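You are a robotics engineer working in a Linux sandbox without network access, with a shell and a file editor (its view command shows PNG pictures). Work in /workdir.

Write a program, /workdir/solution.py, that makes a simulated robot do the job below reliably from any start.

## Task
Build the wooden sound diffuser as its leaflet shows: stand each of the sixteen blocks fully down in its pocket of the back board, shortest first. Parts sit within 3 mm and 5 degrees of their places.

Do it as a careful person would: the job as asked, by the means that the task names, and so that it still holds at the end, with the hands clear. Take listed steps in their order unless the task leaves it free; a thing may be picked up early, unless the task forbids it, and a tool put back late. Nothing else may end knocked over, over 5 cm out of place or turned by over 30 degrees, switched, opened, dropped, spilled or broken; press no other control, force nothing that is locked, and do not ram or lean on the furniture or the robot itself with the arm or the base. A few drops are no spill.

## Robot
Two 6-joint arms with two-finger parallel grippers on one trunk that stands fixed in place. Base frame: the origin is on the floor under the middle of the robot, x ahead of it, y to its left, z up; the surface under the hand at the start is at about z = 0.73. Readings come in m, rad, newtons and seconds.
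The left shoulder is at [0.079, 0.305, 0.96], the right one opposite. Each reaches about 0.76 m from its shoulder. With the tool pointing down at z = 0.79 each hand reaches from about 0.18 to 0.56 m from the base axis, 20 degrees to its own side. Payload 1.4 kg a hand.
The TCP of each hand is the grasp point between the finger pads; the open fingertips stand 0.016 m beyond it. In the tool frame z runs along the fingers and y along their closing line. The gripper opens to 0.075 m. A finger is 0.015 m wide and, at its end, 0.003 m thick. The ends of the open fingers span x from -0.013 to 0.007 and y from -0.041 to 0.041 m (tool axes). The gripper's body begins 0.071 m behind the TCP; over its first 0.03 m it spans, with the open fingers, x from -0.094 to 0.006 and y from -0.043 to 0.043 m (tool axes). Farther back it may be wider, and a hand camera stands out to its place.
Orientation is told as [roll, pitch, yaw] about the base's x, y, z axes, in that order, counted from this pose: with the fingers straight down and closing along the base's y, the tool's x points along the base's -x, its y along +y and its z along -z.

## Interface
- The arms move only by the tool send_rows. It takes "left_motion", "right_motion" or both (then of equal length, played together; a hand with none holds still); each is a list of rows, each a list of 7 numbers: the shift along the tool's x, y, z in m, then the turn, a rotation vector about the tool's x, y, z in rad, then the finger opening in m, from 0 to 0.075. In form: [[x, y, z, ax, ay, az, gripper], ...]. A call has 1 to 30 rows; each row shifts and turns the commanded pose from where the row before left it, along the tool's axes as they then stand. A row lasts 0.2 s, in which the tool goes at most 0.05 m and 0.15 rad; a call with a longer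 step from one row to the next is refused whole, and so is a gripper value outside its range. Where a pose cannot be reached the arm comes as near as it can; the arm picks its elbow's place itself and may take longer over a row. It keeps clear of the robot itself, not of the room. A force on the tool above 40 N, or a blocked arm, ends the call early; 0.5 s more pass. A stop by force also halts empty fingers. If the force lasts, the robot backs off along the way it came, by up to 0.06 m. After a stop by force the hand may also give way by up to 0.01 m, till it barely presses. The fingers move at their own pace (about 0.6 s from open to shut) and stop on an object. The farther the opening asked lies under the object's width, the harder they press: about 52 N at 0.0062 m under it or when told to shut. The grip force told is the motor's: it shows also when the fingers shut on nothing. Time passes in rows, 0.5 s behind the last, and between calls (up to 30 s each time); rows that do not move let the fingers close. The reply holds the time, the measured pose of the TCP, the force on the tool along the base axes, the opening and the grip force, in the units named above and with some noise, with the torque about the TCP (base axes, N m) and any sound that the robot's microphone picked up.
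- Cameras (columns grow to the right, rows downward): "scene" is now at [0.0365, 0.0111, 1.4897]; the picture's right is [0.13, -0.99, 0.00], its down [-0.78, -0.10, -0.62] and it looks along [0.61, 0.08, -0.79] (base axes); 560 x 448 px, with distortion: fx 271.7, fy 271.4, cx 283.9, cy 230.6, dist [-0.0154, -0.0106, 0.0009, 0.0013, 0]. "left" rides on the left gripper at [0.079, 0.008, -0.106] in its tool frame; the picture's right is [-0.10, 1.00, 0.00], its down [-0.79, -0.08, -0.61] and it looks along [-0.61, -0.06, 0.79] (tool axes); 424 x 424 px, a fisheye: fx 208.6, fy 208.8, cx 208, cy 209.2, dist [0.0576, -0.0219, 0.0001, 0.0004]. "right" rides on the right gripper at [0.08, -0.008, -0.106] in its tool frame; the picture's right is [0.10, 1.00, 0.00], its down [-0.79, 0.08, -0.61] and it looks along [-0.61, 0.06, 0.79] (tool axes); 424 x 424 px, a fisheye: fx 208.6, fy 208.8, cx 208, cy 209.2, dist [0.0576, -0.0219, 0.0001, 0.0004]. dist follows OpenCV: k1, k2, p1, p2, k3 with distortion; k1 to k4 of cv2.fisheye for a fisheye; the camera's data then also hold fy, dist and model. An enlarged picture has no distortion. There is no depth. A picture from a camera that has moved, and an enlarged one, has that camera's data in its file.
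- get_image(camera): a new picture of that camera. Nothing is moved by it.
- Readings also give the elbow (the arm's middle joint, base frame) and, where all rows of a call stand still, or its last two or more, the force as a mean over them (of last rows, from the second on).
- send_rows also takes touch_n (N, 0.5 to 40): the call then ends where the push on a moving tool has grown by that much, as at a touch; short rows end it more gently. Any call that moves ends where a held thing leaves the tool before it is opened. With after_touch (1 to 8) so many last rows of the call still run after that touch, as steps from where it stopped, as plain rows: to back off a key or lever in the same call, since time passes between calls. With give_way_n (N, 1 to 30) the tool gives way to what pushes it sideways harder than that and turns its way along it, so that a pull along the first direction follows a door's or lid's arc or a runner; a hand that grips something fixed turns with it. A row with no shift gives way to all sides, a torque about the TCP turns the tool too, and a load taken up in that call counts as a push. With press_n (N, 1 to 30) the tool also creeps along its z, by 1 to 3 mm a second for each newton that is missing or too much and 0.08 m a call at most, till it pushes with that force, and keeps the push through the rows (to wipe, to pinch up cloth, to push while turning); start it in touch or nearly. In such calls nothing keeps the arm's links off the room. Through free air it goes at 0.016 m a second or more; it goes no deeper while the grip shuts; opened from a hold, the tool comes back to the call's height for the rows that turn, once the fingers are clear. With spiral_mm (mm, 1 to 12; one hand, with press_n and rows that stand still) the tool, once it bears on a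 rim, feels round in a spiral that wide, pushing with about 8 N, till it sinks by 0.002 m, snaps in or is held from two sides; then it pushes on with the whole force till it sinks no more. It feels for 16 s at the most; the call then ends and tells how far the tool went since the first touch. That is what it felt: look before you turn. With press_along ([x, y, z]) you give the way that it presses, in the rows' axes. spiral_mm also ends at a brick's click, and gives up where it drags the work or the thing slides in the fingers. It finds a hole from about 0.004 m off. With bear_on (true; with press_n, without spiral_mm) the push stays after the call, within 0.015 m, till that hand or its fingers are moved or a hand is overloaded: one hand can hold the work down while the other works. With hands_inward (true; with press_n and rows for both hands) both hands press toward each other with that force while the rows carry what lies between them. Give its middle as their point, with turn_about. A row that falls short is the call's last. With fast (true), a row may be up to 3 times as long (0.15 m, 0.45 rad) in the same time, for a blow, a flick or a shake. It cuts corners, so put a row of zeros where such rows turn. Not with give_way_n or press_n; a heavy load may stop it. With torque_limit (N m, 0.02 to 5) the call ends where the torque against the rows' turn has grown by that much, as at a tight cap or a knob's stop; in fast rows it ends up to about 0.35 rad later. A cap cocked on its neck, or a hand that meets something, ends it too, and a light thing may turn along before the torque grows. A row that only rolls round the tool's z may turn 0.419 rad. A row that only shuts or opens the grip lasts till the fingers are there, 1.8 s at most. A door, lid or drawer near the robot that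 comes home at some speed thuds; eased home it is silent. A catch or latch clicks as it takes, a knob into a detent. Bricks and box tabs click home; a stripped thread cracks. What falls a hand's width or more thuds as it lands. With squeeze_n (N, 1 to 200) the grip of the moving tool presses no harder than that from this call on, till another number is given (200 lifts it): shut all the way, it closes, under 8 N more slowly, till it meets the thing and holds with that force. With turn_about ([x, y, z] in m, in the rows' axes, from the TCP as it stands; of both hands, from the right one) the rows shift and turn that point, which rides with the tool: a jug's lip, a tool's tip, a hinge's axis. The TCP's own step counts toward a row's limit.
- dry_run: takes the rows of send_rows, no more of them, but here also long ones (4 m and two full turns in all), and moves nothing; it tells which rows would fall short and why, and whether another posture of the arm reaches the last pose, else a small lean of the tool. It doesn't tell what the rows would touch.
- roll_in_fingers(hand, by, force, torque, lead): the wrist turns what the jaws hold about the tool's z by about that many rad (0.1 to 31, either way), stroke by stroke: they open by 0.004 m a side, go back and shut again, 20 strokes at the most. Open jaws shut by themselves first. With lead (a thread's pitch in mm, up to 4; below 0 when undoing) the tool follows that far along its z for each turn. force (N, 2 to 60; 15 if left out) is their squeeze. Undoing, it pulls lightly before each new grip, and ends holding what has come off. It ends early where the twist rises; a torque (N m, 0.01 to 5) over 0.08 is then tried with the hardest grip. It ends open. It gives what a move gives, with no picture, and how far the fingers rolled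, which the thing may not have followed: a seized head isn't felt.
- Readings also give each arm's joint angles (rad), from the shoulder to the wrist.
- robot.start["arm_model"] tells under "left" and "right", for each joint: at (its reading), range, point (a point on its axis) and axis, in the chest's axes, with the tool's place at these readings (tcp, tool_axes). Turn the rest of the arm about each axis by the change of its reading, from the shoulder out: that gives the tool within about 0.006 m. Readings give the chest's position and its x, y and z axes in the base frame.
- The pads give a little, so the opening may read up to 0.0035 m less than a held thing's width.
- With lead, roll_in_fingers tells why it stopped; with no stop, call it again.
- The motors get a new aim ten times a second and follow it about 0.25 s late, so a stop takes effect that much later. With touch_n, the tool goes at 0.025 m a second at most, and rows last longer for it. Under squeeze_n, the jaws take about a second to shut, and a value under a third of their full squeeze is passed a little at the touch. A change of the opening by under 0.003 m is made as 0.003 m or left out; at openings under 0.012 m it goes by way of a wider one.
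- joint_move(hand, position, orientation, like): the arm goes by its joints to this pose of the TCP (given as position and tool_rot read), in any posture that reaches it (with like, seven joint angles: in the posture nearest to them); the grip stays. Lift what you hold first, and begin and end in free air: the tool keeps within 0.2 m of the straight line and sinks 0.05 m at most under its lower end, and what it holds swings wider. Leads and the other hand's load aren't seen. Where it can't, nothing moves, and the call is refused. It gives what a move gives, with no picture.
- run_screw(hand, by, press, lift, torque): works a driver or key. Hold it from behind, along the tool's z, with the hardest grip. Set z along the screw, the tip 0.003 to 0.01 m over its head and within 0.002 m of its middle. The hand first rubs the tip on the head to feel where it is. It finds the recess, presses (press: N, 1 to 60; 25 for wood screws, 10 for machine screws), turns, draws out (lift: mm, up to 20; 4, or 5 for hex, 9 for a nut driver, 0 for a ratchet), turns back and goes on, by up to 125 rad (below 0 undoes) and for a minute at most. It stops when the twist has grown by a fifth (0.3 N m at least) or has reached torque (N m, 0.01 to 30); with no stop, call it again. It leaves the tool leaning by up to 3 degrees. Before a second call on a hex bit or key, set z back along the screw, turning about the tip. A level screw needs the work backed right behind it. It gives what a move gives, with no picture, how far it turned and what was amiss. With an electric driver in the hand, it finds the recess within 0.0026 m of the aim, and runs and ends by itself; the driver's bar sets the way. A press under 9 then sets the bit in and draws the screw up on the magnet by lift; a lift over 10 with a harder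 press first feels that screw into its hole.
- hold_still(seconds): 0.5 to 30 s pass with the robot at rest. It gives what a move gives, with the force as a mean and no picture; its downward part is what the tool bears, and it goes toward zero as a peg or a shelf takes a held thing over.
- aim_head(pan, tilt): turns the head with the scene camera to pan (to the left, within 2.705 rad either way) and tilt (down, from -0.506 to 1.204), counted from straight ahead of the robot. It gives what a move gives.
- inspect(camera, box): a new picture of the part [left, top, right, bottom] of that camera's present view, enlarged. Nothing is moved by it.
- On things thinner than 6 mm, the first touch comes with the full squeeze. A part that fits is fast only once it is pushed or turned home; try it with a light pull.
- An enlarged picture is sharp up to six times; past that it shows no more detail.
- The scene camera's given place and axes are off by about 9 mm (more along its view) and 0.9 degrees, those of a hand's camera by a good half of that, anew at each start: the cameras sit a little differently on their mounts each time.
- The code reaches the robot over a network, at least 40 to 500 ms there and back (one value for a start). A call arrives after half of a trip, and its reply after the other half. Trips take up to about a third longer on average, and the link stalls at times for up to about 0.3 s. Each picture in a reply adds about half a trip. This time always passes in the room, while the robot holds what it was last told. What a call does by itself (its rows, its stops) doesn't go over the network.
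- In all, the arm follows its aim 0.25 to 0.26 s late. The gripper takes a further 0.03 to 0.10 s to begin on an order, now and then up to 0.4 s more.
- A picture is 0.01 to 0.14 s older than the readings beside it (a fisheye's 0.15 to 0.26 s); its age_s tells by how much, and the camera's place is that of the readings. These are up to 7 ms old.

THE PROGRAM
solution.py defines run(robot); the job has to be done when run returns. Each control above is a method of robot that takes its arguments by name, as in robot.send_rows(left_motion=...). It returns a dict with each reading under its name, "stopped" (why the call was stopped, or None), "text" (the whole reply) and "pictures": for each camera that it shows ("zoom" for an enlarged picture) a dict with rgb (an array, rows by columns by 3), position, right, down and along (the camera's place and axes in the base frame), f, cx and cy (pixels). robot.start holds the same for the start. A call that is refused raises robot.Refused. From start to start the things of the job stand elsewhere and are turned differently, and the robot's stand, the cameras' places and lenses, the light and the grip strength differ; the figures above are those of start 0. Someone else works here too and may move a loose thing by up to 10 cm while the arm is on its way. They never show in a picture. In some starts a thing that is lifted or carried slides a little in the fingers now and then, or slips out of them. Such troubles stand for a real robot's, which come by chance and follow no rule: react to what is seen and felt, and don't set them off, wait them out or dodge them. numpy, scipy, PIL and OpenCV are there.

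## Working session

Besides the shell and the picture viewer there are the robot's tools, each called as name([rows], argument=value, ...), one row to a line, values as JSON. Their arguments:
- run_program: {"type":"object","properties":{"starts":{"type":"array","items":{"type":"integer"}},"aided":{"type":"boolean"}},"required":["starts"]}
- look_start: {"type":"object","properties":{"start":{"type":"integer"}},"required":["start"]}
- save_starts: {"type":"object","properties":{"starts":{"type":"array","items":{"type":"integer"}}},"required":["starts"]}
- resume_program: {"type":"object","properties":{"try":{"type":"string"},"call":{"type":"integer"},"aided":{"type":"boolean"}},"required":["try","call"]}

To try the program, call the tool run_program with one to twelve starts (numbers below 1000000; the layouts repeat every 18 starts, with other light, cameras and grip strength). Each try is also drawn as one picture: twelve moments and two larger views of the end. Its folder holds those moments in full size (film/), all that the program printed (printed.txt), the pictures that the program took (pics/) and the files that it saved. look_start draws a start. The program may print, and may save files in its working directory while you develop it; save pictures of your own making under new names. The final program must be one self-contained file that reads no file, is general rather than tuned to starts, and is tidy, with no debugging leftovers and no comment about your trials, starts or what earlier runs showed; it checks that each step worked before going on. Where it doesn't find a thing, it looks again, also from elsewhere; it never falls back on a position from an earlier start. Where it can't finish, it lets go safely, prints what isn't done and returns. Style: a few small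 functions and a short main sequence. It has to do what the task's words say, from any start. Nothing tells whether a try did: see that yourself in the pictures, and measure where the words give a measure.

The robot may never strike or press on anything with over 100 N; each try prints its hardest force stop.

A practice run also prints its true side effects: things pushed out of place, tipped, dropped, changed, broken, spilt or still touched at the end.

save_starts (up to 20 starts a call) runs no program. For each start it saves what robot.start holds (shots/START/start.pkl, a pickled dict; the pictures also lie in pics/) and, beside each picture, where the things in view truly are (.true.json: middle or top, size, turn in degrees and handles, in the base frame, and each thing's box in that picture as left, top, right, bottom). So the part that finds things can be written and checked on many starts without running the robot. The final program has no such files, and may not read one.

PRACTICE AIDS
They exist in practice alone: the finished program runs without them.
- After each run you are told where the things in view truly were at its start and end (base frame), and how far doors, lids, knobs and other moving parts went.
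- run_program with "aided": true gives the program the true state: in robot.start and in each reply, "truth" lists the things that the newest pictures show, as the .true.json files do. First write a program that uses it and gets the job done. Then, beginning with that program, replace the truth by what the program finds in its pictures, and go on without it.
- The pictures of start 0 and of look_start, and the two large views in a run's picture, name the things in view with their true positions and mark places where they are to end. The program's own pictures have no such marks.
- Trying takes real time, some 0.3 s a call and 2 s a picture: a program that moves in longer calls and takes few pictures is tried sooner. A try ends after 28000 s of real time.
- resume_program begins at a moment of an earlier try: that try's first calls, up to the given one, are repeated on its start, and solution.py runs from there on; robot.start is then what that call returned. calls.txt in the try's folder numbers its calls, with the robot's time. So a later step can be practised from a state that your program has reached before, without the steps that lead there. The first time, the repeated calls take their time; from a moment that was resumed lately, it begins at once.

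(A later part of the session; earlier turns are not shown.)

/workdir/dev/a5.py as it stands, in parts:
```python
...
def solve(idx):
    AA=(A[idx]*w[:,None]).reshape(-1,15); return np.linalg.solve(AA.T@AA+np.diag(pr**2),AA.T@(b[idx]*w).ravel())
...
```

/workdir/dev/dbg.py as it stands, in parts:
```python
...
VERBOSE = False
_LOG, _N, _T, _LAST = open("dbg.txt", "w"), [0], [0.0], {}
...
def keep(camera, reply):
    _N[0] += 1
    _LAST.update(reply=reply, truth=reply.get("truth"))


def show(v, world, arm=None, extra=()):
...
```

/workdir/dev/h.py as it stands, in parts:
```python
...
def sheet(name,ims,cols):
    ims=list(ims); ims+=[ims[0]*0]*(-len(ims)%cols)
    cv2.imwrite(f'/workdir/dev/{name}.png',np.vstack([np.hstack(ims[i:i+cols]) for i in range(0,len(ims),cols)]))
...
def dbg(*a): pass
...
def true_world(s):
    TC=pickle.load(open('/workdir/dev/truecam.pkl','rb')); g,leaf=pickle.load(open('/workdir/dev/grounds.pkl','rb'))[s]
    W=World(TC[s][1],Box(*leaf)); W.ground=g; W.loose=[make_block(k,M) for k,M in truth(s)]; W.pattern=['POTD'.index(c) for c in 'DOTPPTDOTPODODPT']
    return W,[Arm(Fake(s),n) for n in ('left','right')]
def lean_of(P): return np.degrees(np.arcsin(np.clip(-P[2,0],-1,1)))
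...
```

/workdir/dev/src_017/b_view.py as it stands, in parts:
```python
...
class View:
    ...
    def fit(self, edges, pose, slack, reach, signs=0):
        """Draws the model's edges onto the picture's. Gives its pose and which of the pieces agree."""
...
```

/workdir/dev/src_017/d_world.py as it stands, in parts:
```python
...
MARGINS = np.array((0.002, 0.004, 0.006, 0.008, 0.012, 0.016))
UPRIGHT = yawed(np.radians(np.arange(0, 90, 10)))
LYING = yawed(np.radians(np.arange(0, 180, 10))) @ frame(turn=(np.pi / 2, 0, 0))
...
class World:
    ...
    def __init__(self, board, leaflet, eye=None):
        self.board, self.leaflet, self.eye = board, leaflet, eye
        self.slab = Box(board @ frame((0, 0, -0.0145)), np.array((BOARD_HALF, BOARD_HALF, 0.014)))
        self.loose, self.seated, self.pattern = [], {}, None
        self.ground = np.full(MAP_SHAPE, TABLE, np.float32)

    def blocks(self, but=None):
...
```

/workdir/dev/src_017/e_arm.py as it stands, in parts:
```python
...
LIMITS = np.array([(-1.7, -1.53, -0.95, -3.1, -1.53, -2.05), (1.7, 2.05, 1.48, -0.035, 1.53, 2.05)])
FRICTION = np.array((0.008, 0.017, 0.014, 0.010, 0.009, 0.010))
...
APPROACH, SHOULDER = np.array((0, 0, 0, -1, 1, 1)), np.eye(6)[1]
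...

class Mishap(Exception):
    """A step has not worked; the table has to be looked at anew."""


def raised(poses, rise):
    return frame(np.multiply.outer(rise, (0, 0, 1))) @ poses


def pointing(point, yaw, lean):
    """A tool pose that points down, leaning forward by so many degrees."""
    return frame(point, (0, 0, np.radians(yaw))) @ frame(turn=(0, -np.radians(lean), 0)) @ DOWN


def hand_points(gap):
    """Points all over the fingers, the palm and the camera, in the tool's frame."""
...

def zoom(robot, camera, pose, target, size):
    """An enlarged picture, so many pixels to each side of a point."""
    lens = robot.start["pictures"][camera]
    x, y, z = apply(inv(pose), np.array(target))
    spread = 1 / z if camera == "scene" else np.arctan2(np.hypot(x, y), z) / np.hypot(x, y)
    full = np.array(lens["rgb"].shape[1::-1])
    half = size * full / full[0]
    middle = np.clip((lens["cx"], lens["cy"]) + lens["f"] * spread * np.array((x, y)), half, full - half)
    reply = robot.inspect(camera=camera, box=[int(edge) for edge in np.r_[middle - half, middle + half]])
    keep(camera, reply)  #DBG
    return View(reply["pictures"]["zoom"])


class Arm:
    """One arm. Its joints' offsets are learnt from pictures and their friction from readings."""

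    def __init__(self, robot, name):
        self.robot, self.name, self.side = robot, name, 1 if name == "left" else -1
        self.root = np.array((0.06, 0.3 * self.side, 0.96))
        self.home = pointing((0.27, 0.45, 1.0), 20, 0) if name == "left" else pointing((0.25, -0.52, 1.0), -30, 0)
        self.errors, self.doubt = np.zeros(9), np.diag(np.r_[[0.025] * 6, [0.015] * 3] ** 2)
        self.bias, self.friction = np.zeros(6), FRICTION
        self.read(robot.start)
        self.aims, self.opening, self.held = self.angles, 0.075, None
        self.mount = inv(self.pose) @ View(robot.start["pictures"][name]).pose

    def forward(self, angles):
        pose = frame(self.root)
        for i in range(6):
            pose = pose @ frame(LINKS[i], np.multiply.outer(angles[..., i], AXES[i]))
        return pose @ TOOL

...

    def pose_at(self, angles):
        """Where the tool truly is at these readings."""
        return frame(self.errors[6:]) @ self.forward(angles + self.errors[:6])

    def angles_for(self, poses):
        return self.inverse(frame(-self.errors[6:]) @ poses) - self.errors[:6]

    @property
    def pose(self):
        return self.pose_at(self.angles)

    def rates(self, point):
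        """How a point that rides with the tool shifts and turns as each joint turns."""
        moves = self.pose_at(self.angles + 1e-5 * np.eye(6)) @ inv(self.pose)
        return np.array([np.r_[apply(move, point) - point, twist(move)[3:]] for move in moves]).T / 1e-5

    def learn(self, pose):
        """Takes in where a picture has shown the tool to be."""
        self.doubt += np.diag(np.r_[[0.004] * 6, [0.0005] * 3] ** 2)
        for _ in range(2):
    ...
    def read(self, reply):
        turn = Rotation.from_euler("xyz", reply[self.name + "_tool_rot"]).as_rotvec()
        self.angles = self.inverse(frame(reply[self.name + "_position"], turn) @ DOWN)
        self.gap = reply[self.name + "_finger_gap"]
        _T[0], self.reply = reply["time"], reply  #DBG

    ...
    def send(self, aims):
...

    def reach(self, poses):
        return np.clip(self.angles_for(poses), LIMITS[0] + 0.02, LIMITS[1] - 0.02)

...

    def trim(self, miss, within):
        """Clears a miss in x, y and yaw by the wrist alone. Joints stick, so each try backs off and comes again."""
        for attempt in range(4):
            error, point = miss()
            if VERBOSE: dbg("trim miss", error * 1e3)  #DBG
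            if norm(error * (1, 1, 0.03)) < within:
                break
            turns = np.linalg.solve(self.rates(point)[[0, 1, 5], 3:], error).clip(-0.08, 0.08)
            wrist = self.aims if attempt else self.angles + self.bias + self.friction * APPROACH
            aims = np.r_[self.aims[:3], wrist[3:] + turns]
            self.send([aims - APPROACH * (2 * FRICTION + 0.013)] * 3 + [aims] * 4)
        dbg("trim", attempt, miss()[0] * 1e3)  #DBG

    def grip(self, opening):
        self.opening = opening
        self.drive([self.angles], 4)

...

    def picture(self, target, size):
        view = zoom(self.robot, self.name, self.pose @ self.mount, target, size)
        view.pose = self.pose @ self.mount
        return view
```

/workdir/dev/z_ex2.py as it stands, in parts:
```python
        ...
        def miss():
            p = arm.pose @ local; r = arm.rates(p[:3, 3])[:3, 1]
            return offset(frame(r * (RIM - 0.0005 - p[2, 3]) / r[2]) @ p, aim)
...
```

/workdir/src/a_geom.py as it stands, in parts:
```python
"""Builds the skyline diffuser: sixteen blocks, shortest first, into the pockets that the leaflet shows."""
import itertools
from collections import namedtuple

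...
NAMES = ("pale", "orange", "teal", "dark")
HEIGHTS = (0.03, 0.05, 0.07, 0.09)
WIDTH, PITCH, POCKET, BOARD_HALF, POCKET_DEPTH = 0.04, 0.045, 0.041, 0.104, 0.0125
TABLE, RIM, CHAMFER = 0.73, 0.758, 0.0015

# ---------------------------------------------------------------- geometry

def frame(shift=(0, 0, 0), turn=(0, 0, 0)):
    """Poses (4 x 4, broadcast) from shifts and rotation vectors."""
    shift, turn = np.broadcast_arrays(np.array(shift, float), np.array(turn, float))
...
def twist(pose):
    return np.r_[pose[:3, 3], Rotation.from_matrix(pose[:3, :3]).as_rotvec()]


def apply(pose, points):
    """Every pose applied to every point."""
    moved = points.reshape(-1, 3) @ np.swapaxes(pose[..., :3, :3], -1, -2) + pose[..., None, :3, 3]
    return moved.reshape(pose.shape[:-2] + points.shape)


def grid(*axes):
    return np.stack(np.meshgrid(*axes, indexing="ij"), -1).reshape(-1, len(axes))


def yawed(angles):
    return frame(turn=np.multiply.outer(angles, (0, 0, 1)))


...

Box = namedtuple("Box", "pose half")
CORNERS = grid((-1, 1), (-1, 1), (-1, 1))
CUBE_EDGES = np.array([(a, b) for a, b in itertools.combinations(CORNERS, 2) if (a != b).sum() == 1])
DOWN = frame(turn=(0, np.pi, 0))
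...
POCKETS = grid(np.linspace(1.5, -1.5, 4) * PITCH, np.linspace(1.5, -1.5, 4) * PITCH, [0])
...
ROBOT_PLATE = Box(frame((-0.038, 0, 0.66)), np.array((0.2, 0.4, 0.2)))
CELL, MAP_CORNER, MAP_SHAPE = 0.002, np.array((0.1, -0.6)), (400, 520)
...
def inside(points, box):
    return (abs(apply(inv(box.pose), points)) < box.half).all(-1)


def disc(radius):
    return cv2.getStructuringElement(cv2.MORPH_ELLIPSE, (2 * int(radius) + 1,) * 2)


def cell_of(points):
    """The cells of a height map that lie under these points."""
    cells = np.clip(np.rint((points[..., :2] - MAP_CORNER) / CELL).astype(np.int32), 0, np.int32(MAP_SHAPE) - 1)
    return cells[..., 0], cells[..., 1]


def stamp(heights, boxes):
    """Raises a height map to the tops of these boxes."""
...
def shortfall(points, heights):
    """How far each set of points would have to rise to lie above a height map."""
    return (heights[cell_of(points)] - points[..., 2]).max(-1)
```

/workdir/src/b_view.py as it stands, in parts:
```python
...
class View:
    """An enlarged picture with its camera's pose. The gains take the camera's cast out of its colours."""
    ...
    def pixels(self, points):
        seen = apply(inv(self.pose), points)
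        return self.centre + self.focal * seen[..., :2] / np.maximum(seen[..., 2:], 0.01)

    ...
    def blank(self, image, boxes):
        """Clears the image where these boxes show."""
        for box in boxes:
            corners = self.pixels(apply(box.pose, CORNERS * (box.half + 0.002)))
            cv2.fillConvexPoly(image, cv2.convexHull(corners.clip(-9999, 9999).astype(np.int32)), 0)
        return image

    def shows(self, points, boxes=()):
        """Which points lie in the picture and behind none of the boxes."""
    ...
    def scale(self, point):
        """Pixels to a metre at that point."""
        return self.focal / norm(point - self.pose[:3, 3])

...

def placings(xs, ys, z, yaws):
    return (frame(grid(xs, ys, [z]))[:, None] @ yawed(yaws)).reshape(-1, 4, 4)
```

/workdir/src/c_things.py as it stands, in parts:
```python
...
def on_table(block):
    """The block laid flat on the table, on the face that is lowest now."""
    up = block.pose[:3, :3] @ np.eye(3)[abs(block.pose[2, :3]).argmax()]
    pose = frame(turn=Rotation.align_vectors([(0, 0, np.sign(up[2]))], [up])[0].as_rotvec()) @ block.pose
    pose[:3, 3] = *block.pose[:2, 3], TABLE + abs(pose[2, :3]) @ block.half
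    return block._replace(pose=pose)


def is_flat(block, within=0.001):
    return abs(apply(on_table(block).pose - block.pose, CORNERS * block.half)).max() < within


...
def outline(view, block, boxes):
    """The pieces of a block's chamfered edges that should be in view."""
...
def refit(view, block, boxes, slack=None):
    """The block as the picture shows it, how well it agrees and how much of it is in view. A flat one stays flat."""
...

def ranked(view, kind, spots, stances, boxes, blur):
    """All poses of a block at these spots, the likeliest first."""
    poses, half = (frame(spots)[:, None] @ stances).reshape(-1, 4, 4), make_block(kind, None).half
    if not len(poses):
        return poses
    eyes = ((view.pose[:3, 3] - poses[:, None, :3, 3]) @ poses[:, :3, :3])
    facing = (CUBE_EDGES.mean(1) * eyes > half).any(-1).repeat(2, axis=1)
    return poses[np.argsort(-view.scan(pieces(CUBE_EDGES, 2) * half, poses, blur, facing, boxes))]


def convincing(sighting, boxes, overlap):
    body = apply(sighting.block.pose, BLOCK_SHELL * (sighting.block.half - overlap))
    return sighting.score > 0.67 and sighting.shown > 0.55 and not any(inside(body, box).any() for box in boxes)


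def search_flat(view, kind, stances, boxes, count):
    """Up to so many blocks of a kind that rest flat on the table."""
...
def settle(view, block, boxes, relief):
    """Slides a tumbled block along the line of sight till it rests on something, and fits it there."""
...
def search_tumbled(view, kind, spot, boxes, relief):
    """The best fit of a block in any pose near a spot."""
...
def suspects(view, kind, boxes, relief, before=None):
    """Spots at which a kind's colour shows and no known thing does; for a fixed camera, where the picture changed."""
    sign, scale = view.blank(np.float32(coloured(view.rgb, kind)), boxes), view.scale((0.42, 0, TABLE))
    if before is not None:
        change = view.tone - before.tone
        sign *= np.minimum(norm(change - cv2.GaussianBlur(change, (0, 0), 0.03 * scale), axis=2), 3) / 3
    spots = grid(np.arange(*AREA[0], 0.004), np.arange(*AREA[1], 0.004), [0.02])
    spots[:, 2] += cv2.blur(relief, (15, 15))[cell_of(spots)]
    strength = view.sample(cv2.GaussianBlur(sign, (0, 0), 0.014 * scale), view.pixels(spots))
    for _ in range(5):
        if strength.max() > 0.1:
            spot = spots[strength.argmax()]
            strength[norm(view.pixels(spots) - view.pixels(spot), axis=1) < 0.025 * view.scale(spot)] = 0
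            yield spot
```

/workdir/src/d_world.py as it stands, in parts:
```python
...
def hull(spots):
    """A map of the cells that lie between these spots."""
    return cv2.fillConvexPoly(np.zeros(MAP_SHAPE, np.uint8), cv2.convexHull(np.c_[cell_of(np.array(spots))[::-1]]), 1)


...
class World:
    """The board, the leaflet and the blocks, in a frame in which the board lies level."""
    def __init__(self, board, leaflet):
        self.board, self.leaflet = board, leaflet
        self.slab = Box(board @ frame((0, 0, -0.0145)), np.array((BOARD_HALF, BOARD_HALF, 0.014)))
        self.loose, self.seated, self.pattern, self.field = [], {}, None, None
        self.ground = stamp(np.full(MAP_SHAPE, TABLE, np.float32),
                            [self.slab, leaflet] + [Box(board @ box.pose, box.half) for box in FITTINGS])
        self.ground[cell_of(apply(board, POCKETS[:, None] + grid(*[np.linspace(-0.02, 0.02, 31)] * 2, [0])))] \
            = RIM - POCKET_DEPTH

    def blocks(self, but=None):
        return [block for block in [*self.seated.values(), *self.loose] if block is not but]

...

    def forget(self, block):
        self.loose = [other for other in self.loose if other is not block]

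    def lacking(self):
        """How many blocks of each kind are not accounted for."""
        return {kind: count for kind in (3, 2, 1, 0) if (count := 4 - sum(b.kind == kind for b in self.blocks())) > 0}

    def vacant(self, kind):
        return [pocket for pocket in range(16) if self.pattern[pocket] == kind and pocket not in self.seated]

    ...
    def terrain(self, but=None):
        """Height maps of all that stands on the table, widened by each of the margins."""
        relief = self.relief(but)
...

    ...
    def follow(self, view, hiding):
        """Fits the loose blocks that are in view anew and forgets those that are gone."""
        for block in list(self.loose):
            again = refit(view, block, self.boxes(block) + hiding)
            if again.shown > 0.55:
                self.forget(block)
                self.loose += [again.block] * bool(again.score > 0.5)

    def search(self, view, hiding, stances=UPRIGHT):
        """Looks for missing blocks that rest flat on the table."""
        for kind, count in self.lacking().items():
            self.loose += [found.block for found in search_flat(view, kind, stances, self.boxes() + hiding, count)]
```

View /workdir/dev/z.png

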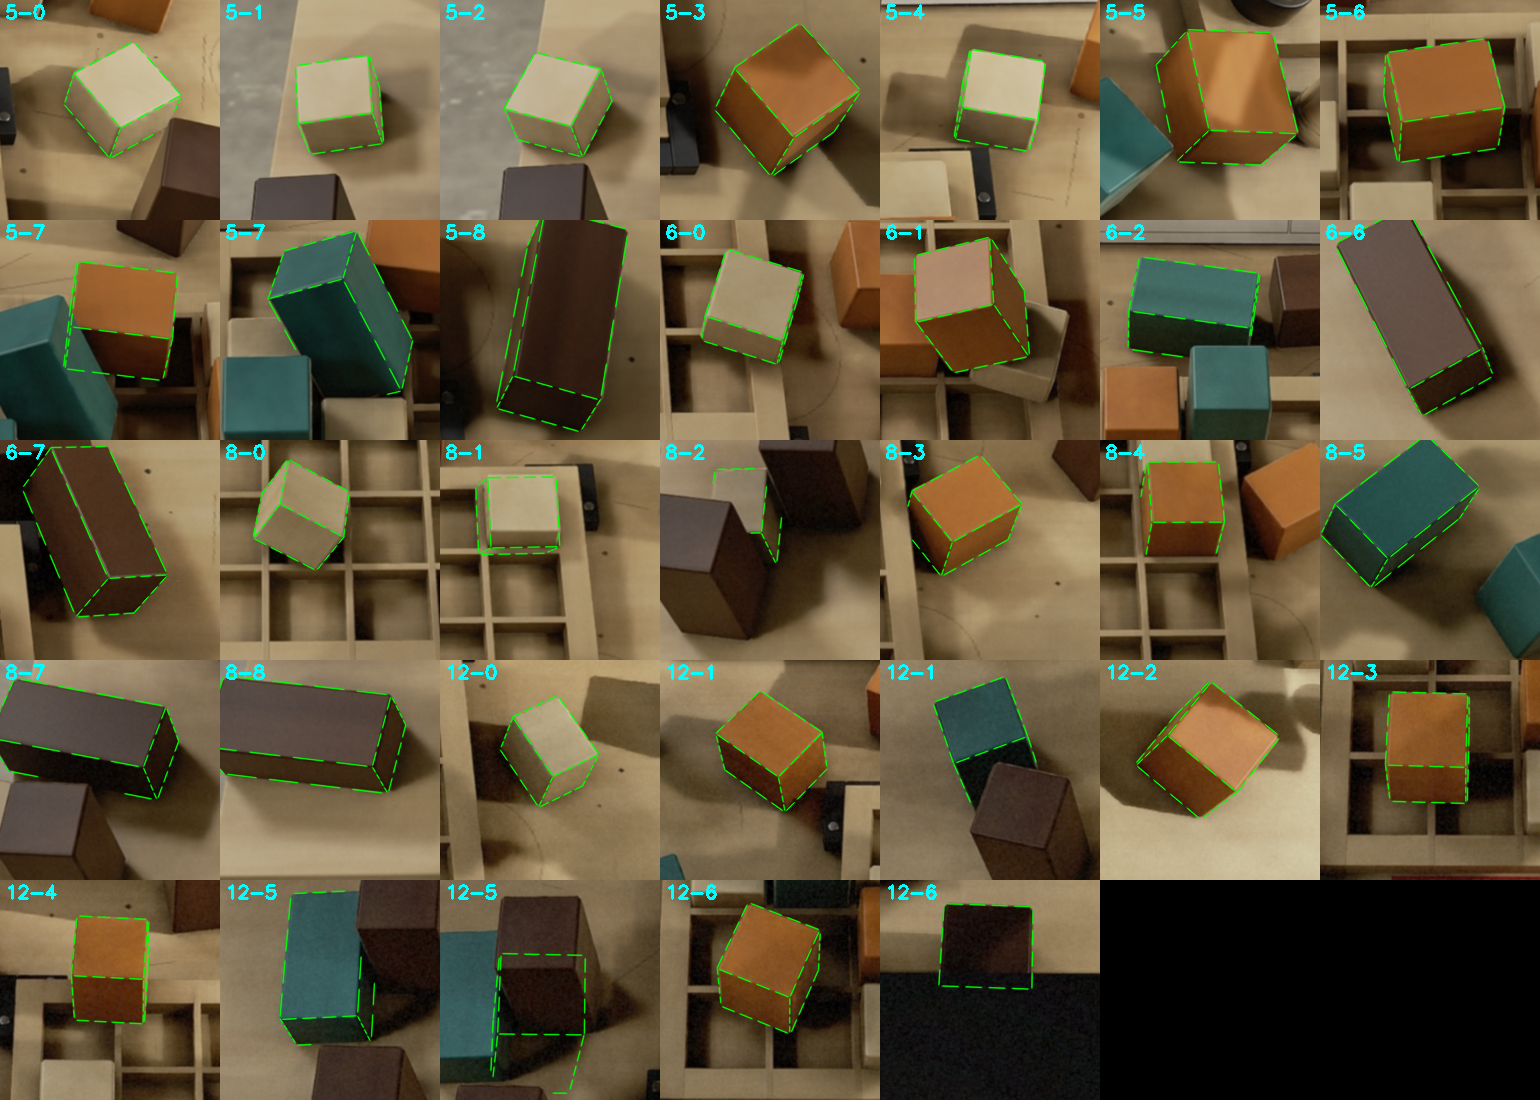

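```bash
cd /workdir; python - <<'EOF'
def sub(name,*pairs):
    p=f'/workdir/src/{name}.py'; s=open(p).read()
    for a,b in zip(pairs[::2],pairs[1::2]):
        assert a in s,(name,a); s=s.replace(a,b)
    open(p,'w').write(s)
sub('a_geom','import itertools\n','import copy\nimport itertools\n',
'''Box = namedtuple("Box", "pose half")
''','''def raised(poses, rise):
    return frame(np.multiply.outer(rise, (0, 0, 1))) @ poses


Box = namedtuple("Box", "pose half")
''','''

# ---------------------------------------------------------------- geometry
''','''

class Mishap(Exception):
    """A step has not worked; the table has to be looked at anew."""


# ---------------------------------------------------------------- geometry
''')
sub('b_view','''            corners = self.pixels(apply(box.pose, CORNERS * (box.half + 0.002)))
            cv2.fillConvexPoly(image, cv2.convexHull(corners.clip(-9999, 9999).astype(np.int32)), 0)
''','''            corners = apply(box.pose, CORNERS * (box.half + 0.002))
            if apply(inv(self.pose), corners)[:, 2].min() > 0.01:
                cv2.fillConvexPoly(image, cv2.convexHull(self.pixels(corners).clip(-9999, 9999).astype(np.int32)), 0)
''','''def placings(''','''class Camera:
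    """A camera whose pose is known as its eye."""

    def __init__(self, robot, name):
        self.robot, self.name, self.lens, self.gains = robot, name, robot.start["pictures"][name], 1

    def picture(self, target, size):
        """An enlarged picture, so many pixels to each side of a point."""
        x, y, z = apply(inv(self.eye), np.array(target))
        spread = 1 / z if self.name == "scene" else np.arctan2(np.hypot(x, y), z) / np.hypot(x, y)
        middle = (self.lens["cx"], self.lens["cy"]) + self.lens["f"] * spread * np.array((x, y))
        full = np.array(self.lens["rgb"].shape[1::-1])
        half = size * full / full[0]
        middle = np.clip(middle, half, full - half)
        reply = self.robot.inspect(camera=self.name, box=[int(edge) for edge in np.r_[middle - half, middle + half]])
        keep(self.name, reply)  #DBG
        view = View(reply["pictures"]["zoom"], self.gains)
        view.pose = self.eye
        return view

    def close_up(self, target):
        return self.picture(target, np.clip(0.11 * self.lens["f"] / norm(target - self.eye[:3, 3]), 48, 150))


class Head(Camera):
    """The scene camera. It keeps the last picture in which every block was accounted for."""

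    def __init__(self, robot):
        super().__init__(robot, "scene")
        self.eye, self.before = None, None

    def aim(self, pan, tilt):
        self.robot.aim_head(pan=pan, tilt=tilt)
        self.eye = View(self.robot.get_image(camera="scene")["pictures"]["scene"]).pose


def placings(''')
sub('c_things','''def ranked(view''','''def refit_widely(view, block, boxes):
    """The same for a block that may be a finger's width from where it was thought to be."""
    steps = np.linspace(-0.012, 0.012, 9)
    stances = yawed(np.linspace(-0.2, 0.2, 5)) @ frame(-block.pose[:3, 3]) @ block.pose
    poses = ranked(view, block.kind, block.pose[:3, 3] + grid(steps, steps, [0]), stances, [], 0.002)
    return max((refit(view, block._replace(pose=pose), boxes) for pose in poses[:6]), key=lambda fit: fit.score)


def ranked(view''','''def is_flat(block, within=0.001):
    return abs(apply(on_table(block).pose - block.pose, CORNERS * block.half)).max() < within
''','''def apart(block, other):
    """How far the corners of a block are from those of another."""
    return norm(apply(other.pose - block.pose, CORNERS * block.half), axis=1).max()


def is_flat(block, within=0.001):
    return apart(block, on_table(block)) < within
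''','''    for _ in range(5):
        if strength.max() > 0.1:
            spot = spots[strength.argmax()]
            strength[norm(view.pixels(spots) - view.pixels(spot), axis=1) < 0.025 * view.scale(spot)] = 0
''','''    strength *= view.shows(spots, [ROBOT_PLATE])
    for _ in range(8):
        if strength.max() > 0.12:
            spot = spots[strength.argmax()]
            strength[norm(view.pixels(spots) - view.pixels(spot), axis=1) < 0.03 * view.scale(spot)] = 0
''')
sub('d_world','''            again = refit(view, block, self.boxes(block) + hiding)
            if again.shown > 0.55:
                self.forget(block)
                self.loose += [again.block] * bool(again.score > 0.5)
''','''            boxes = self.boxes(block) + hiding
            if len(outline(view, block, boxes)) < 18:
                continue
            again, least = refit(view, block, boxes), 0.5
            if again.score < least:
                again, least = refit_widely(view, block, boxes), 0.67
            if not is_flat(block):
                again = settle(view, again.block, boxes, self.relief(block))
            if again.shown > 0.55:
                if again.score < least: dbg("LOST", NAMES[block.kind], block.pose[:3, 3], "%.2f %.2f" % again[1:])  #DBG
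                self.forget(block)
                self.loose += [again.block] * bool(again.score > least)

    def review(self, view, hiding):
        """Checks which blocks stand fully down in their pockets."""
        for pocket in range(16):
            seat = self.seated.get(pocket) or self.seat(pocket)
            if pocket in self.seated or seat.kind in self.lacking():
                seen = refit(view, seat, self.boxes(seat) + hiding, SEATED_SLACK)
                score = seen.score * (apart(seen.block, seat) < 0.005)
                _LAST.setdefault("review", []).append("%d%s:%.2f/%.2f/%.1f" % (pocket, "" if pocket in self.seated else "?", seen.score, seen.shown, apart(seen.block, seat) * 1e3))  #DBG
                if seen.shown > 0.4 and score < 0.3:
                    if pocket in self.seated: dbg("UNSEATED", pocket)  #DBG
                    self.seated.pop(pocket, None)
                elif seen.shown > 0.4 and score > 0.67:
                    if pocket not in self.seated: dbg("RESEATED", pocket)  #DBG
                    self.seated[pocket] = seat
        dbg("review", *_LAST.pop("review", []))  #DBG
''','''            self.loose += [found.block for found in search_flat(view, kind, stances, self.boxes() + hiding, count)]
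''','''            self.loose += [found.block for found in search_flat(view, kind, stances, self.boxes() + hiding, count)]

    def search_fallen(self, camera, view, hiding, before=None):
        """Looks for missing blocks in any pose, with a close-up of each suspect spot."""
        for kind in [kind for kind, count in self.lacking().items() for _ in range(count)]:
            relief, boxes, fits = self.relief(), self.boxes() + hiding, []
            for spot in suspects(view, kind, boxes[1:], relief, before):
                close = camera.close_up(spot)
                fits += [fit for fit in search_tumbled(close, kind, spot, boxes, relief)
                         if convincing(fit, self.blocks(), 0.004)]
                dbg("suspect", NAMES[kind], spot, [round(fit.score, 2) for fit in fits])  #DBG
                if any(fit.score > 0.8 for fit in fits):
                    break
            if fits:
                self.loose.append(max(fits, key=lambda fit: fit.score).block)
                dbg("FOUND", NAMES[kind], self.loose[-1].pose[:3, 3], self.loose[-1].pose[2, :3])  #DBG
                show(close, self)  #DBG
''','''        self.loose, self.seated, self.pattern, self.field = [], {}, None, None
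''','''        self.loose, self.seated, self.pattern = [], {}, None
        self.field, self.swept = None, None  # the table's part that is safe to use; what the hands last looked for
''','''    def forget(self, block):''','''    def point(self, offset):
        return self.board[:3, 3] + offset

    def forget(self, block):''')
s=open('/workdir/src/e_arm.py').read()
a=s.index('class Mishap'); b=s.index('def pointing'); s=s[:a]+s[b:]
a=s.index('def zoom('); b=s.index('class Arm:'); s=s[:a]+s[b:]
a=s.index('    def trim('); b=s.index('    def grip(')
s=s[:a]+'''    def trim(self, miss, within):
        """Clears a miss in x, y and yaw by the wrist alone. Joints stick, so each try backs off and comes again."""
        aims = self.angles + self.bias
        aims += (self.aims - aims) * (0.5, 1, 0.5, 0, 0, 0) + self.friction * APPROACH
        stroke = APPROACH * (2 * FRICTION + 0.013)
        for attempt in range(8):
            error, point = miss()
            if VERBOSE: dbg("trim miss", error * 1e3)  #DBG
            if norm(error * (1, 1, 0.03)) < within * (1 + attempt / 5):
                break
            turns = np.linalg.solve(self.rates(point)[[0, 1, 5], 3:], error).clip(-0.06, 0.06)
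            aims[3:] += turns * (1 if attempt < 2 else 0.7)
            self.send([aims + share * stroke for share in (-1, -1, -1, 0.45, -0.3, -0.3, -0.3)])
        dbg("trim", attempt, miss()[0] * 1e3)  #DBG

'''+s[b:]
a=s.index('\n    def picture('); s=s[:a]
open('/workdir/src/e_arm.py','w').write(s)
sub('e_arm','class Arm:','class Arm(Camera):','''        self.robot, self.name, self.side = robot, name, 1 if name == "left" else -1
''','''        super().__init__(robot, name)
        self.side = 1 if name == "left" else -1
''','''        self.mount = inv(self.pose) @ View(robot.start["pictures"][name]).pose
''','''        self.mount = inv(self.pose) @ View(self.lens).pose
        self.failures = []  # tool poses at which something went wrong
''','''    def rates(self''','''    @property
    def eye(self):
        return self.pose @ self.mount

    def rates(self''','''    def reach(self, poses):''','''    def holds(self):
        return abs(self.gap - WIDTH) < 0.003

    def reach(self, poses):''')
EOF
cat > src/f_plan.py <<'EOF'


# ---------------------------------------------------------------- planning

Move = namedtuple("Move", "cost arm block grasp goal pocket")
TURNS = frame(turn=Rotation.create_group("O").as_rotvec())
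SAME_STANCE = TURNS[abs(TURNS[:, 2, 2]) > 0.9]
LEANS = np.radians([-50, -45, -40, -35, -25, -15, -5, 3, 10, 15, 20, 25, 30, 35, 40, 45, 50, 55])
HANDS = [hand_points(WIDTH + 2 * margin) for margin in MARGINS]
COMFORT = 5.5


def grasps(block):
    """Tool poses at which the fingers hold a block from above, in its own frame, and a cost for each."""
    poses, costs = [], []
    for turn in TURNS[(block.pose @ TURNS)[:, 2, 2] > 0.55]:
        half = abs(turn[:3, :3].T) @ block.half
        shifts = np.unique(np.array((-1, 0, 1)) * max(half[0] - 0.02, 0))
        for lean, depth, shift in grid(LEANS, (0.014, 0.024) if abs(2 * half[1] - WIDTH) < 0.001 else (), shifts):
            pad = half[2] - depth + 0.008 * (np.cos(lean) + abs(np.sin(lean)))
            poses.append(turn @ frame((shift, 0, pad), (0, -lean, 0)) @ DOWN @ frame((0, 0, -0.008)))
            costs.append(3 * (lean - 0.2) ** 2 + 0.004 / depth + 10 * abs(shift))
    clear = ~inside(apply(np.array(poses), HANDS[-1]), Box(np.eye(4), block.half + 0.008)).any(1)
    return np.array(poses)[clear], np.array(costs)[clear]


def spare(angles):
    """How far the joints are from their limits."""
    return np.minimum(angles - LIMITS[0], LIMITS[1] - angles).min(-1)


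def body_shortfall(arm, angles):
    """How far the hand would have to rise to be clear of the robot's own plate and shoulder."""
    points = apply(arm.forward(angles), HANDS[2])
    edge, _, top = ROBOT_PLATE.pose[:3, 3] + ROBOT_PLATE.half
    shoulder = norm(points[..., :2] - arm.root[:2], axis=-1) < 0.045
    return (np.where(shoulder, 1.0, top * (points[..., 0] < edge + 0.004)) - points[..., 2]).max(-1)


def room(poses, terrain):
    """The widest margin that the hand keeps from everything, with its fingers opened by as much."""
    margins, free = np.zeros(len(poses)), np.arange(len(poses))
    for margin, hand, heights in zip(MARGINS, HANDS, terrain):
        free = free[shortfall(apply(poses[free], hand), heights) < -0.002 - margin / 8]
        margins[free] = margin
    return margins


def effort(arm, poses, terrain, rise=0.07):
    """A cost for coming down to each pose from so high; endless where the arm can't."""
    costs = np.full(len(poses), np.inf)
    able = np.nonzero(poses[:, 2, 2] < -0.5)[0]
    if len(able):
        angles = arm.angles_for(poses[able])
        slack = np.minimum(spare(angles), spare(arm.angles_for(raised(poses[able], rise))))
        able, angles, slack = (array[slack > 0.04] for array in (able, angles, slack))
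    if len(able):
        margins = room(poses[able], terrain) * (body_shortfall(arm, angles) < 0)
        costs[able] = np.where(margins > 0, (0.008 / (margins + 1e-9)) ** 2 + 0.03 / slack, np.inf)
    for failure in arm.failures:
        costs += 1.5 * (norm((poses - failure)[:, :3] * (1, 1, 1, 15), axis=(1, 2)) < 0.4)
    return costs


def easiest(arm, block, holds, taking, goal, terrain):
    """The best of these holds for bringing a block to a goal, any way round."""
    ends = goal @ SAME_STANCE
    poses = (ends[:, None] @ holds).reshape(-1, 4, 4)
    costs = effort(arm, poses, terrain, max(0.07, 0.02 + HEIGHTS[block.kind])).reshape(len(ends), -1) + taking
    end, hold = np.unravel_index(costs.argmin(), costs.shape)
    return Move(costs.min(), arm, block, holds[hold], ends[end], None)


def moves(arms, world, block, goals):
    """For each goal the easiest way to bring the block there with one grip."""
    best = [Move(np.inf, None, block, None, goal, None) for goal in goals]
    terrain, (holds, base) = world.terrain(block), grasps(block)
    for arm in arms:
        taking = base + effort(arm, block.pose @ holds, terrain)
        able = np.isfinite(taking)
        for i, goal in enumerate(goals if able.any() else ()):
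            if taking.min() < best[i].cost:
                move = easiest(arm, block, holds[able], taking[able], goal, terrain)
                best[i] = move if move.cost < best[i].cost else best[i]
    return best


def placements(arms, world, blocks):
    """A move into a pocket for each of these blocks of one kind, with the pockets shared out for the best."""
    relief = world.relief()
    others = stamp(world.ground.copy(), [b for b in world.loose if all(b is not block for block in blocks)])
    pockets = [pocket for pocket in world.vacant(blocks[0].kind)
               if shortfall(apply(world.board, POCKETS[pocket] + BLOCK_SHELL * (0.021, 0.021, 0)), others) < 0.002]
    table = [moves(arms, world, block, [world.seat(pocket).pose for pocket in pockets]) for block in blocks]
    costs = np.array([[min(move.cost, 99) for move in row] for row in table])
    return [table[i][j]._replace(pocket=pockets[j]) for i, j in zip(*linear_sum_assignment(costs))]


def free_places(world, block, stances):
    """Poses in which a block could be set down on the table, at the most open spots."""
    empty = np.uint8(world.relief(block) < TABLE + 0.003)
    clearance = CELL * cv2.distanceTransform(empty, cv2.DIST_L2, 5) * world.field
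    places = []
    while len(places) < 10 and clearance.max() > norm((stances[0, :2, :3] * block.half).sum(1)) + 0.006:
        row, column = np.unravel_index(clearance.argmax(), MAP_SHAPE)
        cv2.circle(clearance, (int(column), int(row)), int(0.05 / CELL), 0, -1)
        spot = frame((*MAP_CORNER + CELL * np.array((row, column)), 0))
        places.append([on_table(block._replace(pose=spot @ stance)).pose for stance in stances])
    return places


def relays(arms, world, block, stances):
    """For each free spot the easiest way to set the block down there."""
    options = moves(arms, world, block, [pose for place in free_places(world, block, stances) for pose in place])
    spots = [options[first:first + len(stances)] for first in range(0, len(options), len(stances))]
    return [move for move in (min(spot, key=cost_of) for spot in spots) if np.isfinite(move.cost)]


def cost_of(move):
    return move.cost


def imagined(world, move):
    """The world as it would be after a block was set down."""
    after = copy.copy(world)
    after.forget(move.block)
    after.loose.append(move.block._replace(pose=move.goal))
    return after


def set_aside(arms, world, block):
    """Ways to stand a block on a free spot, or else to lay it down where it can be stood up afterward."""
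    options = relays(arms, world, block, UPRIGHT[::3])
    if options:
        return options
    for move in relays(arms, world, block, LYING[::3]):
        after = imagined(world, move)
        upright = [on_table(block._replace(pose=frame(move.goal[:3, 3]) @ stance)).pose for stance in UPRIGHT[::3]]
        standing = min(map(cost_of, moves(arms, after, after.loose[-1], upright)))
        options.append(move._replace(cost=move.cost + min(standing, 20)))
    return options


def detours(arms, world, due):
    """Ways to set a due block or one of its neighbours down elsewhere, costed with the placement that follows."""
    for block in list(world.loose):
        distance = min(norm((block.pose - other.pose)[:2, 3]) for other in due)
        options = sorted(set_aside(arms, world, block), key=cost_of) if distance < 0.12 else []
        for move in options[:3] if distance else options:
            after = imagined(world, move)
            later = placements(arms, after, [other for other in after.loose if other.kind == due[0].kind])
            yield move._replace(cost=move.cost + min([40 + 200 * distance, *map(cost_of, later)]))


def next_move(arms, world, patience):
    """Fallen blocks go first, then the shortest ones, the hardest of the easy first. Gives None if nothing can go."""
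    kind = min(block.kind for block in world.loose)
    for block in sorted((block for block in world.loose if not is_flat(block)), key=lambda block: -block.pose[2, 3]):
        options = [move for move in placements(arms, world, [block]) if block.kind == kind and move.cost < COMFORT]
        options = options or set_aside(arms, world, block)
        if options:
            return min(options, key=cost_of)
    due = [block for block in world.loose if block.kind == kind]
    options = [move for move in placements(arms, world, due) if np.isfinite(move.cost)]
    easy = [move for move in options if move.cost < COMFORT]
    if easy:
        return max(easy, key=cost_of)
    if patience or not options:
        options += detours(arms, world, due)
    return min(options, key=cost_of, default=None)
EOF
sed -i '/^    relief = world.relief()$/d' src/f_plan.py
cd dev; python - <<'EOF'
s=open('h.py').read()
s=s.replace("W=World(TC[s][1],Box(*leaf)); W.ground=g;","B=TC[s][1].copy(); B[2,3]=RIM; W=World(B,Box(*leaf)); W.ground=np.maximum(W.ground,g).astype(np.float32);")
s=s.replace("    return W,[Arm","    W.field=hull([b.pose[:2,3] for b in W.loose]+[(.24,B[1,3]+d) for d in (-.17,.17)])\n    return W,[Arm")
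s=s.replace("_T=[0]","_T=[0]; _LAST={}\ndef show(*a): pass")
open('h.py','w').write(s)
EOF
cat > c1.py <<'EOF'
from h import *
def play(W,arms,limit=30):
    out=[]; rel=0
    while W.loose and len(out)<limit:
        m=next_move(arms,W,rel<2)
        if m is None: out.append('STUCK'); break
        T=W.terrain(m.block); r=room(np.array([m.block.pose@m.grasp,m.goal@m.grasp]),T)*1e3
        tag='%s%s%d:%d/%d'%('POTD'[m.block.kind],m.arm.name[0],round(lean_of(m.goal@m.grasp)),*r)
        W.forget(m.block)
        if m.pocket is None: rel+=1; W.loose.append(m.block._replace(pose=m.goal)); out.append('[%s %.2f,%.2f>%.2f,%.2f%s c%.0f]'%(tag,*m.block.pose[:2,3],*m.goal[:2,3],'' if abs(m.goal[2,2])>.9 else ' lying',m.cost))
        else: rel=0; W.seated[m.pocket]=W.seat(m.pocket); out.append(tag+('!%.0f'%m.cost if m.cost>4 else ''))
    return out
if __name__=='__main__':
  for s in map(int,sys.argv[1:]):
    W,arms=true_world(s); t0=time.time()
    print(s,' '.join(play(W,arms)),'%.0fs'%(time.time()-t0),flush=True)
EOF
export OMP_NUM_THREADS=1; (timeout 570 python c1.py 0 1 2 3 4 5 6 7 8 > /tmp/a.txt 2>&1 & timeout 570 python c1.py 9 10 11 12 13 14 15 16 17 > /tmp/b.txt 2>&1; wait); cat /tmp/a.txt /tmp/b.txt
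```

```text
0 Pr30:6/16 Pr25:16/16 Pr15:16/12 Pl15:16/12 Ol25:16/16 Or15:16/16 Or10:16/12 Ol10:16/16 Tl20:12/16 Tr15:16/16 Tr15:16/12 Tl20:16/8 Dl35:16/16 Dr-5:16/12 Dl25:16/16 Dl15:16/16 3s
1 Pr20:16/16 Pl10:16/16 [Dl15:16/16 0.49,0.13>0.24,0.02 c2] Pl10:12/16 Pr15:2/12!17 Ol35:16/16 Ol30:16/16 Or15:16/16 Or10:16/12 Tr15:16/16 Tr15:16/12 Tr15:16/12 Tr10:16/16 Dr30:16/16 Dr15:16/16 Dr-5:16/12 Dl15:16/16 9s
2 Pl30:8/16 Pr30:16/16 Pl15:16/12 Pr25:16/12 Ol25:16/16 Or15:16/16 Or15:16/12 Ol15:16/16 Tl35:16/16 Tr20:16/16 Tr15:16/12 Tl20:16/8 Dr30:16/16 Dr15:16/16 Dr20:16/8 Dl15:16/16 5s
3 Pl35:12/16 Pl3:12/16 Pl15:16/12 Pr20:16/16 Ol40:8/16 Or35:12/16 [Dr20:16/16 0.55,-0.17>0.24,-0.01 c2] Or35:16/16 [Tl40:16/16 0.63,0.10>0.24,-0.14 c5] Ol40:8/8 Tr30:16/16 Tl25:16/12 Tr30:16/12 Tl20:16/16 Dr45:16/16 Dr20:16/8 Dl30:16/16 Dl15:16/16 8s
4 Pl30:12/16 Pl3:12/16 Pr3:12/16 Pr15:16/12 Ol20:16/16 Ol15:16/16 [Dr15:16/16 0.25,-0.33>0.35,-0.21 c2] Or3:16/16 [Tr10:16/16 0.25,-0.21>0.32,-0.31 c56] STUCK 5s
5 Pr45:8/16 Pl15:12/16 Pl20:16/12 Pr15:16/12 Ol40:12/16 Or10:16/12 Or20:16/16 Or10:16/16 Tl30:16/16 Tr15:16/16 Tr15:16/12 Tl25:16/8 Dr35:16/16 Dr15:16/16 Dr20:16/8 Dl15:16/16 5s
6 Pl40:4/16!5 Pr10:8/16 Pr35:12/16 Pl25:16/12 Ol15:12/16 Or10:16/12 Ol10:16/16 Or15:16/16 Tr25:16/16 Tr3:16/16 Tr15:16/12 Tl15:16/16 Dr15:16/16 Dl25:16/12 Dr20:16/16 Dl15:16/16 5s
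7 Pl35:12/16 Pl15:16/12 Pr20:16/16 Pr40:2/12!18 Ol30:16/16 Ol20:12/16 Or10:16/16 Or10:16/12 Tl40:12/16 Tr15:16/16 Tr15:16/12 Tl20:16/8 Dr35:16/16 Dr15:16/12 Dl25:16/16 Dl15:16/16 5s
8 Pl3:8/16 Pl10:16/12 Pr20:16/16 Pl35:2/12!17 Or25:16/16 Or25:16/16 Or10:16/12 Ol15:16/16 Tl40:16/16 Tr20:16/16 Tr15:16/16 [Dl30:16/16 0.60,0.15>0.51,0.17 c3] Tl30:16/12 Dl35:16/16 Dr20:16/8 Dl25:16/16 Dl15:16/16 5s
9 Pl25:4/16!5 Pr40:12/16 [Dl15:16/16 0.41,0.19>0.24,0.04 c2] Pl20:16/16 [Or40:16/16 0.61,-0.02>0.41,0.14 c59] STUCK 7s
10 Pr30:16/16 Pr15:12/16 Pr20:16/12 Pl15:16/12 Ol35:8/16 Or10:16/12 Or20:16/16 Or15:16/16 Tr20:8/16 Tl30:16/16 Tr15:16/12 Tl25:16/8 Dl35:16/16 Dr-5:16/12 Dl25:16/16 Dl15:16/16 4s
11 Pl30:8/16 Pr20:16/16 Pr15:16/16 STUCK 1s
12 Pr25:12/16 Pl10:16/16 Pl3:16/12 Pr25:16/12 Or30:8/16 Or10:16/12 Ol15:16/16 Or10:16/16 Tr15:16/16 Tr3:16/16 Tr30:16/12 Tl15:16/16 Dr25:16/16 Dr15:16/16 Dl25:16/12 Dr15:16/16 5s
13 Pl55:6/16!4 Pl25:6/12 Pr15:16/12 [Tl10:16/16 0.43,0.20>0.24,-0.03 c2] Pl15:16/12 Or40:4/16!5 Or30:4/16!5 Or15:16/12 Ol15:16/16 Tl35:16/16 Tr35:16/16 Tr20:16/12 Tr15:16/12 Dl25:16/16 Dr15:16/16 Dr3:16/16 Dl15:16/16 8s
14 Pr10:8/16 Pr15:16/12 Pr10:16/16 Pl10:16/16 Ol15:8/16 Ol15:16/16 Or20:16/16 [Dr20:16/16 0.50,-0.29>0.34,-0.31 c2] Or3:12/12 Tl40:16/16 Tl30:16/16 Tr25:16/16 Tr25:16/12 Dr20:16/16 Dr-5:16/12 Dl25:16/16 Dl15:16/16 6s
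15 Pl20:8/16 Pl10:12/12 Pl20:16/12 Pr10:16/16 Or-5:8/16 Or20:16/12 Or20:16/16 Ol15:16/16 Tr15:16/16 Tr15:16/12 Tl10:16/16 Tl15:16/16 Dl3:16/16 Dr15:16/16 Dl15:16/12 Dr20:16/16 6s
16 Pr15:8/16 Pl20:12/12 Pl10:16/16 [Ol45:16/16 0.62,-0.04>0.24,-0.07 c62] STUCK 1s
17 Pr20:16/12 Pr25:12/16 Pl20:12/12 [Dl10:16/16 0.26,0.13>0.31,0.21 c2] Pl3:16/16 Ol15:16/16 Or10:16/16 Or20:16/16 Ol15:16/16 Tr25:16/16 Tr3:16/16 Tl25:16/12 Tl15:16/16 Dr15:16/16 Dl20:16/12 Dr15:16/16 Dr15:16/16 7s
```

```bash
cd /workdir/dev; cat > c4.py <<'EOF'
from h import *
ims=[]
for s in (1,4,7,8,9,11,16):
    W,arms=true_world(s)
    while W.loose:
        m=next_move(arms,W,True)
        if m is None or m.cost>15: break
        W.forget(m.block)
        if m.pocket is None: W.loose.append(m.block._replace(pose=m.goal))
        else: W.seated[m.pocket]=W.seat(m.pocket)
    k=min(b.kind for b in W.loose); due=[b for b in W.loose if b.kind==k]
    im=np.clip((W.relief()-TABLE)/.14*255,0,255).astype(np.uint8); im=cv2.applyColorMap(im,cv2.COLORMAP_TURBO); im[W.field==0]//=2
    for b in due:
        H,c=grasps(b); flat=np.array([np.full(MAP_SHAPE,TABLE)]*6); g=np.array([cv2.dilate(W.ground,disc(m/CELL+.5)) for m in MARGINS])
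        print(s,NAMES[k],b.pose[:2,3],round(np.degrees(twist(b.pose)[5])),'board',W.board[:2,3],'vacant',W.vacant(k),'pick',[[round((c+effort(a,b.pose@H,T)).min(),1) for T in (W.terrain(b),g,flat)] for a in arms], 'leaflet',W.leaflet.pose[:3,3])
        r,cc=cell_of(b.pose[:3,3]); cv2.circle(im,(int(cc),int(r)),4,(255,255,255),-1)
    im=np.ascontiguousarray(im[::-1,::-1][60:,80:]); cv2.putText(im,str(s),(5,18),0,.6,(255,255,255),2); ims.append(im)
sheet('z',ims,4)
EOF
python c4.py
```

```text
1 pale [ 0.568 -0.334] 166 board [ 0.422 -0.047] vacant [4] pick [[np.float64(inf), np.float64(inf), np.float64(inf)], [np.float64(16.5), np.float64(2.7), np.float64(0.5)]] leaflet [ 0.717 -0.041  0.864]
4 orange [ 0.182 -0.228] -156 board [ 0.322 -0.047] vacant [10] pick [[np.float64(inf), np.float64(inf), np.float64(inf)], [np.float64(inf), np.float64(inf), np.float64(inf)]] leaflet [ 0.616 -0.048  0.863]
7 pale [ 0.659 -0.317] 123 board [ 0.422 -0.047] vacant [14] pick [[np.float64(inf), np.float64(inf), np.float64(inf)], [np.float64(17.1), np.float64(17.1), np.float64(1.2)]] leaflet [ 0.716 -0.048  0.863]
8 pale [0.585 0.03 ] -11 board [ 0.422 -0.047] vacant [14] pick [[np.float64(16.9), np.float64(0.9), np.float64(0.9)], [np.float64(inf), np.float64(2.0), np.float64(1.8)]] leaflet [ 0.716 -0.048  0.863]
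9 pale [ 0.638 -0.107] 40 board [ 0.472 -0.047] vacant [9] pick [[np.float64(inf), np.float64(inf), np.float64(inf)], [np.float64(inf), np.float64(1.3), np.float64(1.1)]] leaflet [ 0.76  -0.075  0.864]
11 pale [0.649 0.191] 162 board [ 0.422 -0.048] vacant [9] pick [[np.float64(inf), np.float64(1.3), np.float64(1.0)], [np.float64(inf), np.float64(inf), np.float64(inf)]] leaflet [ 0.713 -0.072  0.862]
16 pale [ 0.638 -0.133] -63 board [ 0.472 -0.047] vacant [3] pick [[np.float64(inf), np.float64(inf), np.float64(inf)], [np.float64(inf), np.float64(1.0), np.float64(1.0)]] leaflet [ 0.765 -0.048  0.864]
```

View /workdir/dev/z.png

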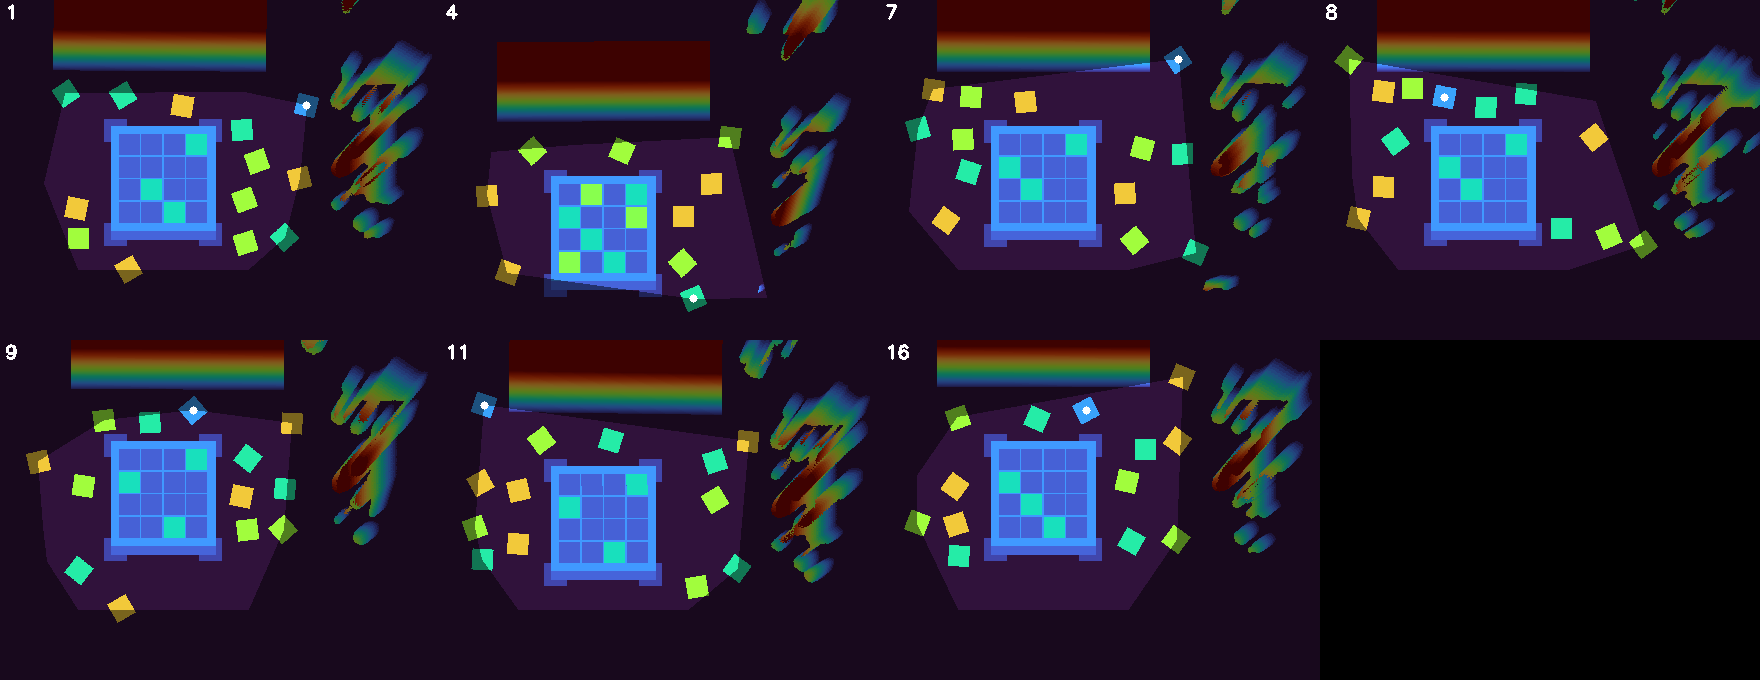

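```bash
cd /workdir; ls runs/017_start12/film | head -20; python -c "
import cv2,glob
f=sorted(glob.glob('runs/017_start12/film/*'))
im=cv2.imread('runs/017_start12/film.png'); print(im.shape)
cv2.imwrite('dev/z.png',im[im.shape[0]*52//100:])"; grep -n "dry_run" dev/*.py | head
```

```text
00_0s.png
01_33s.png
02_61s.png
03_98s.png
04_143s.png
05_180s.png
06_255s.png
07_319s.png
08_450s.png
09_626s.png
10_695s.png
11_800s.png
(1000, 1280, 3)
```

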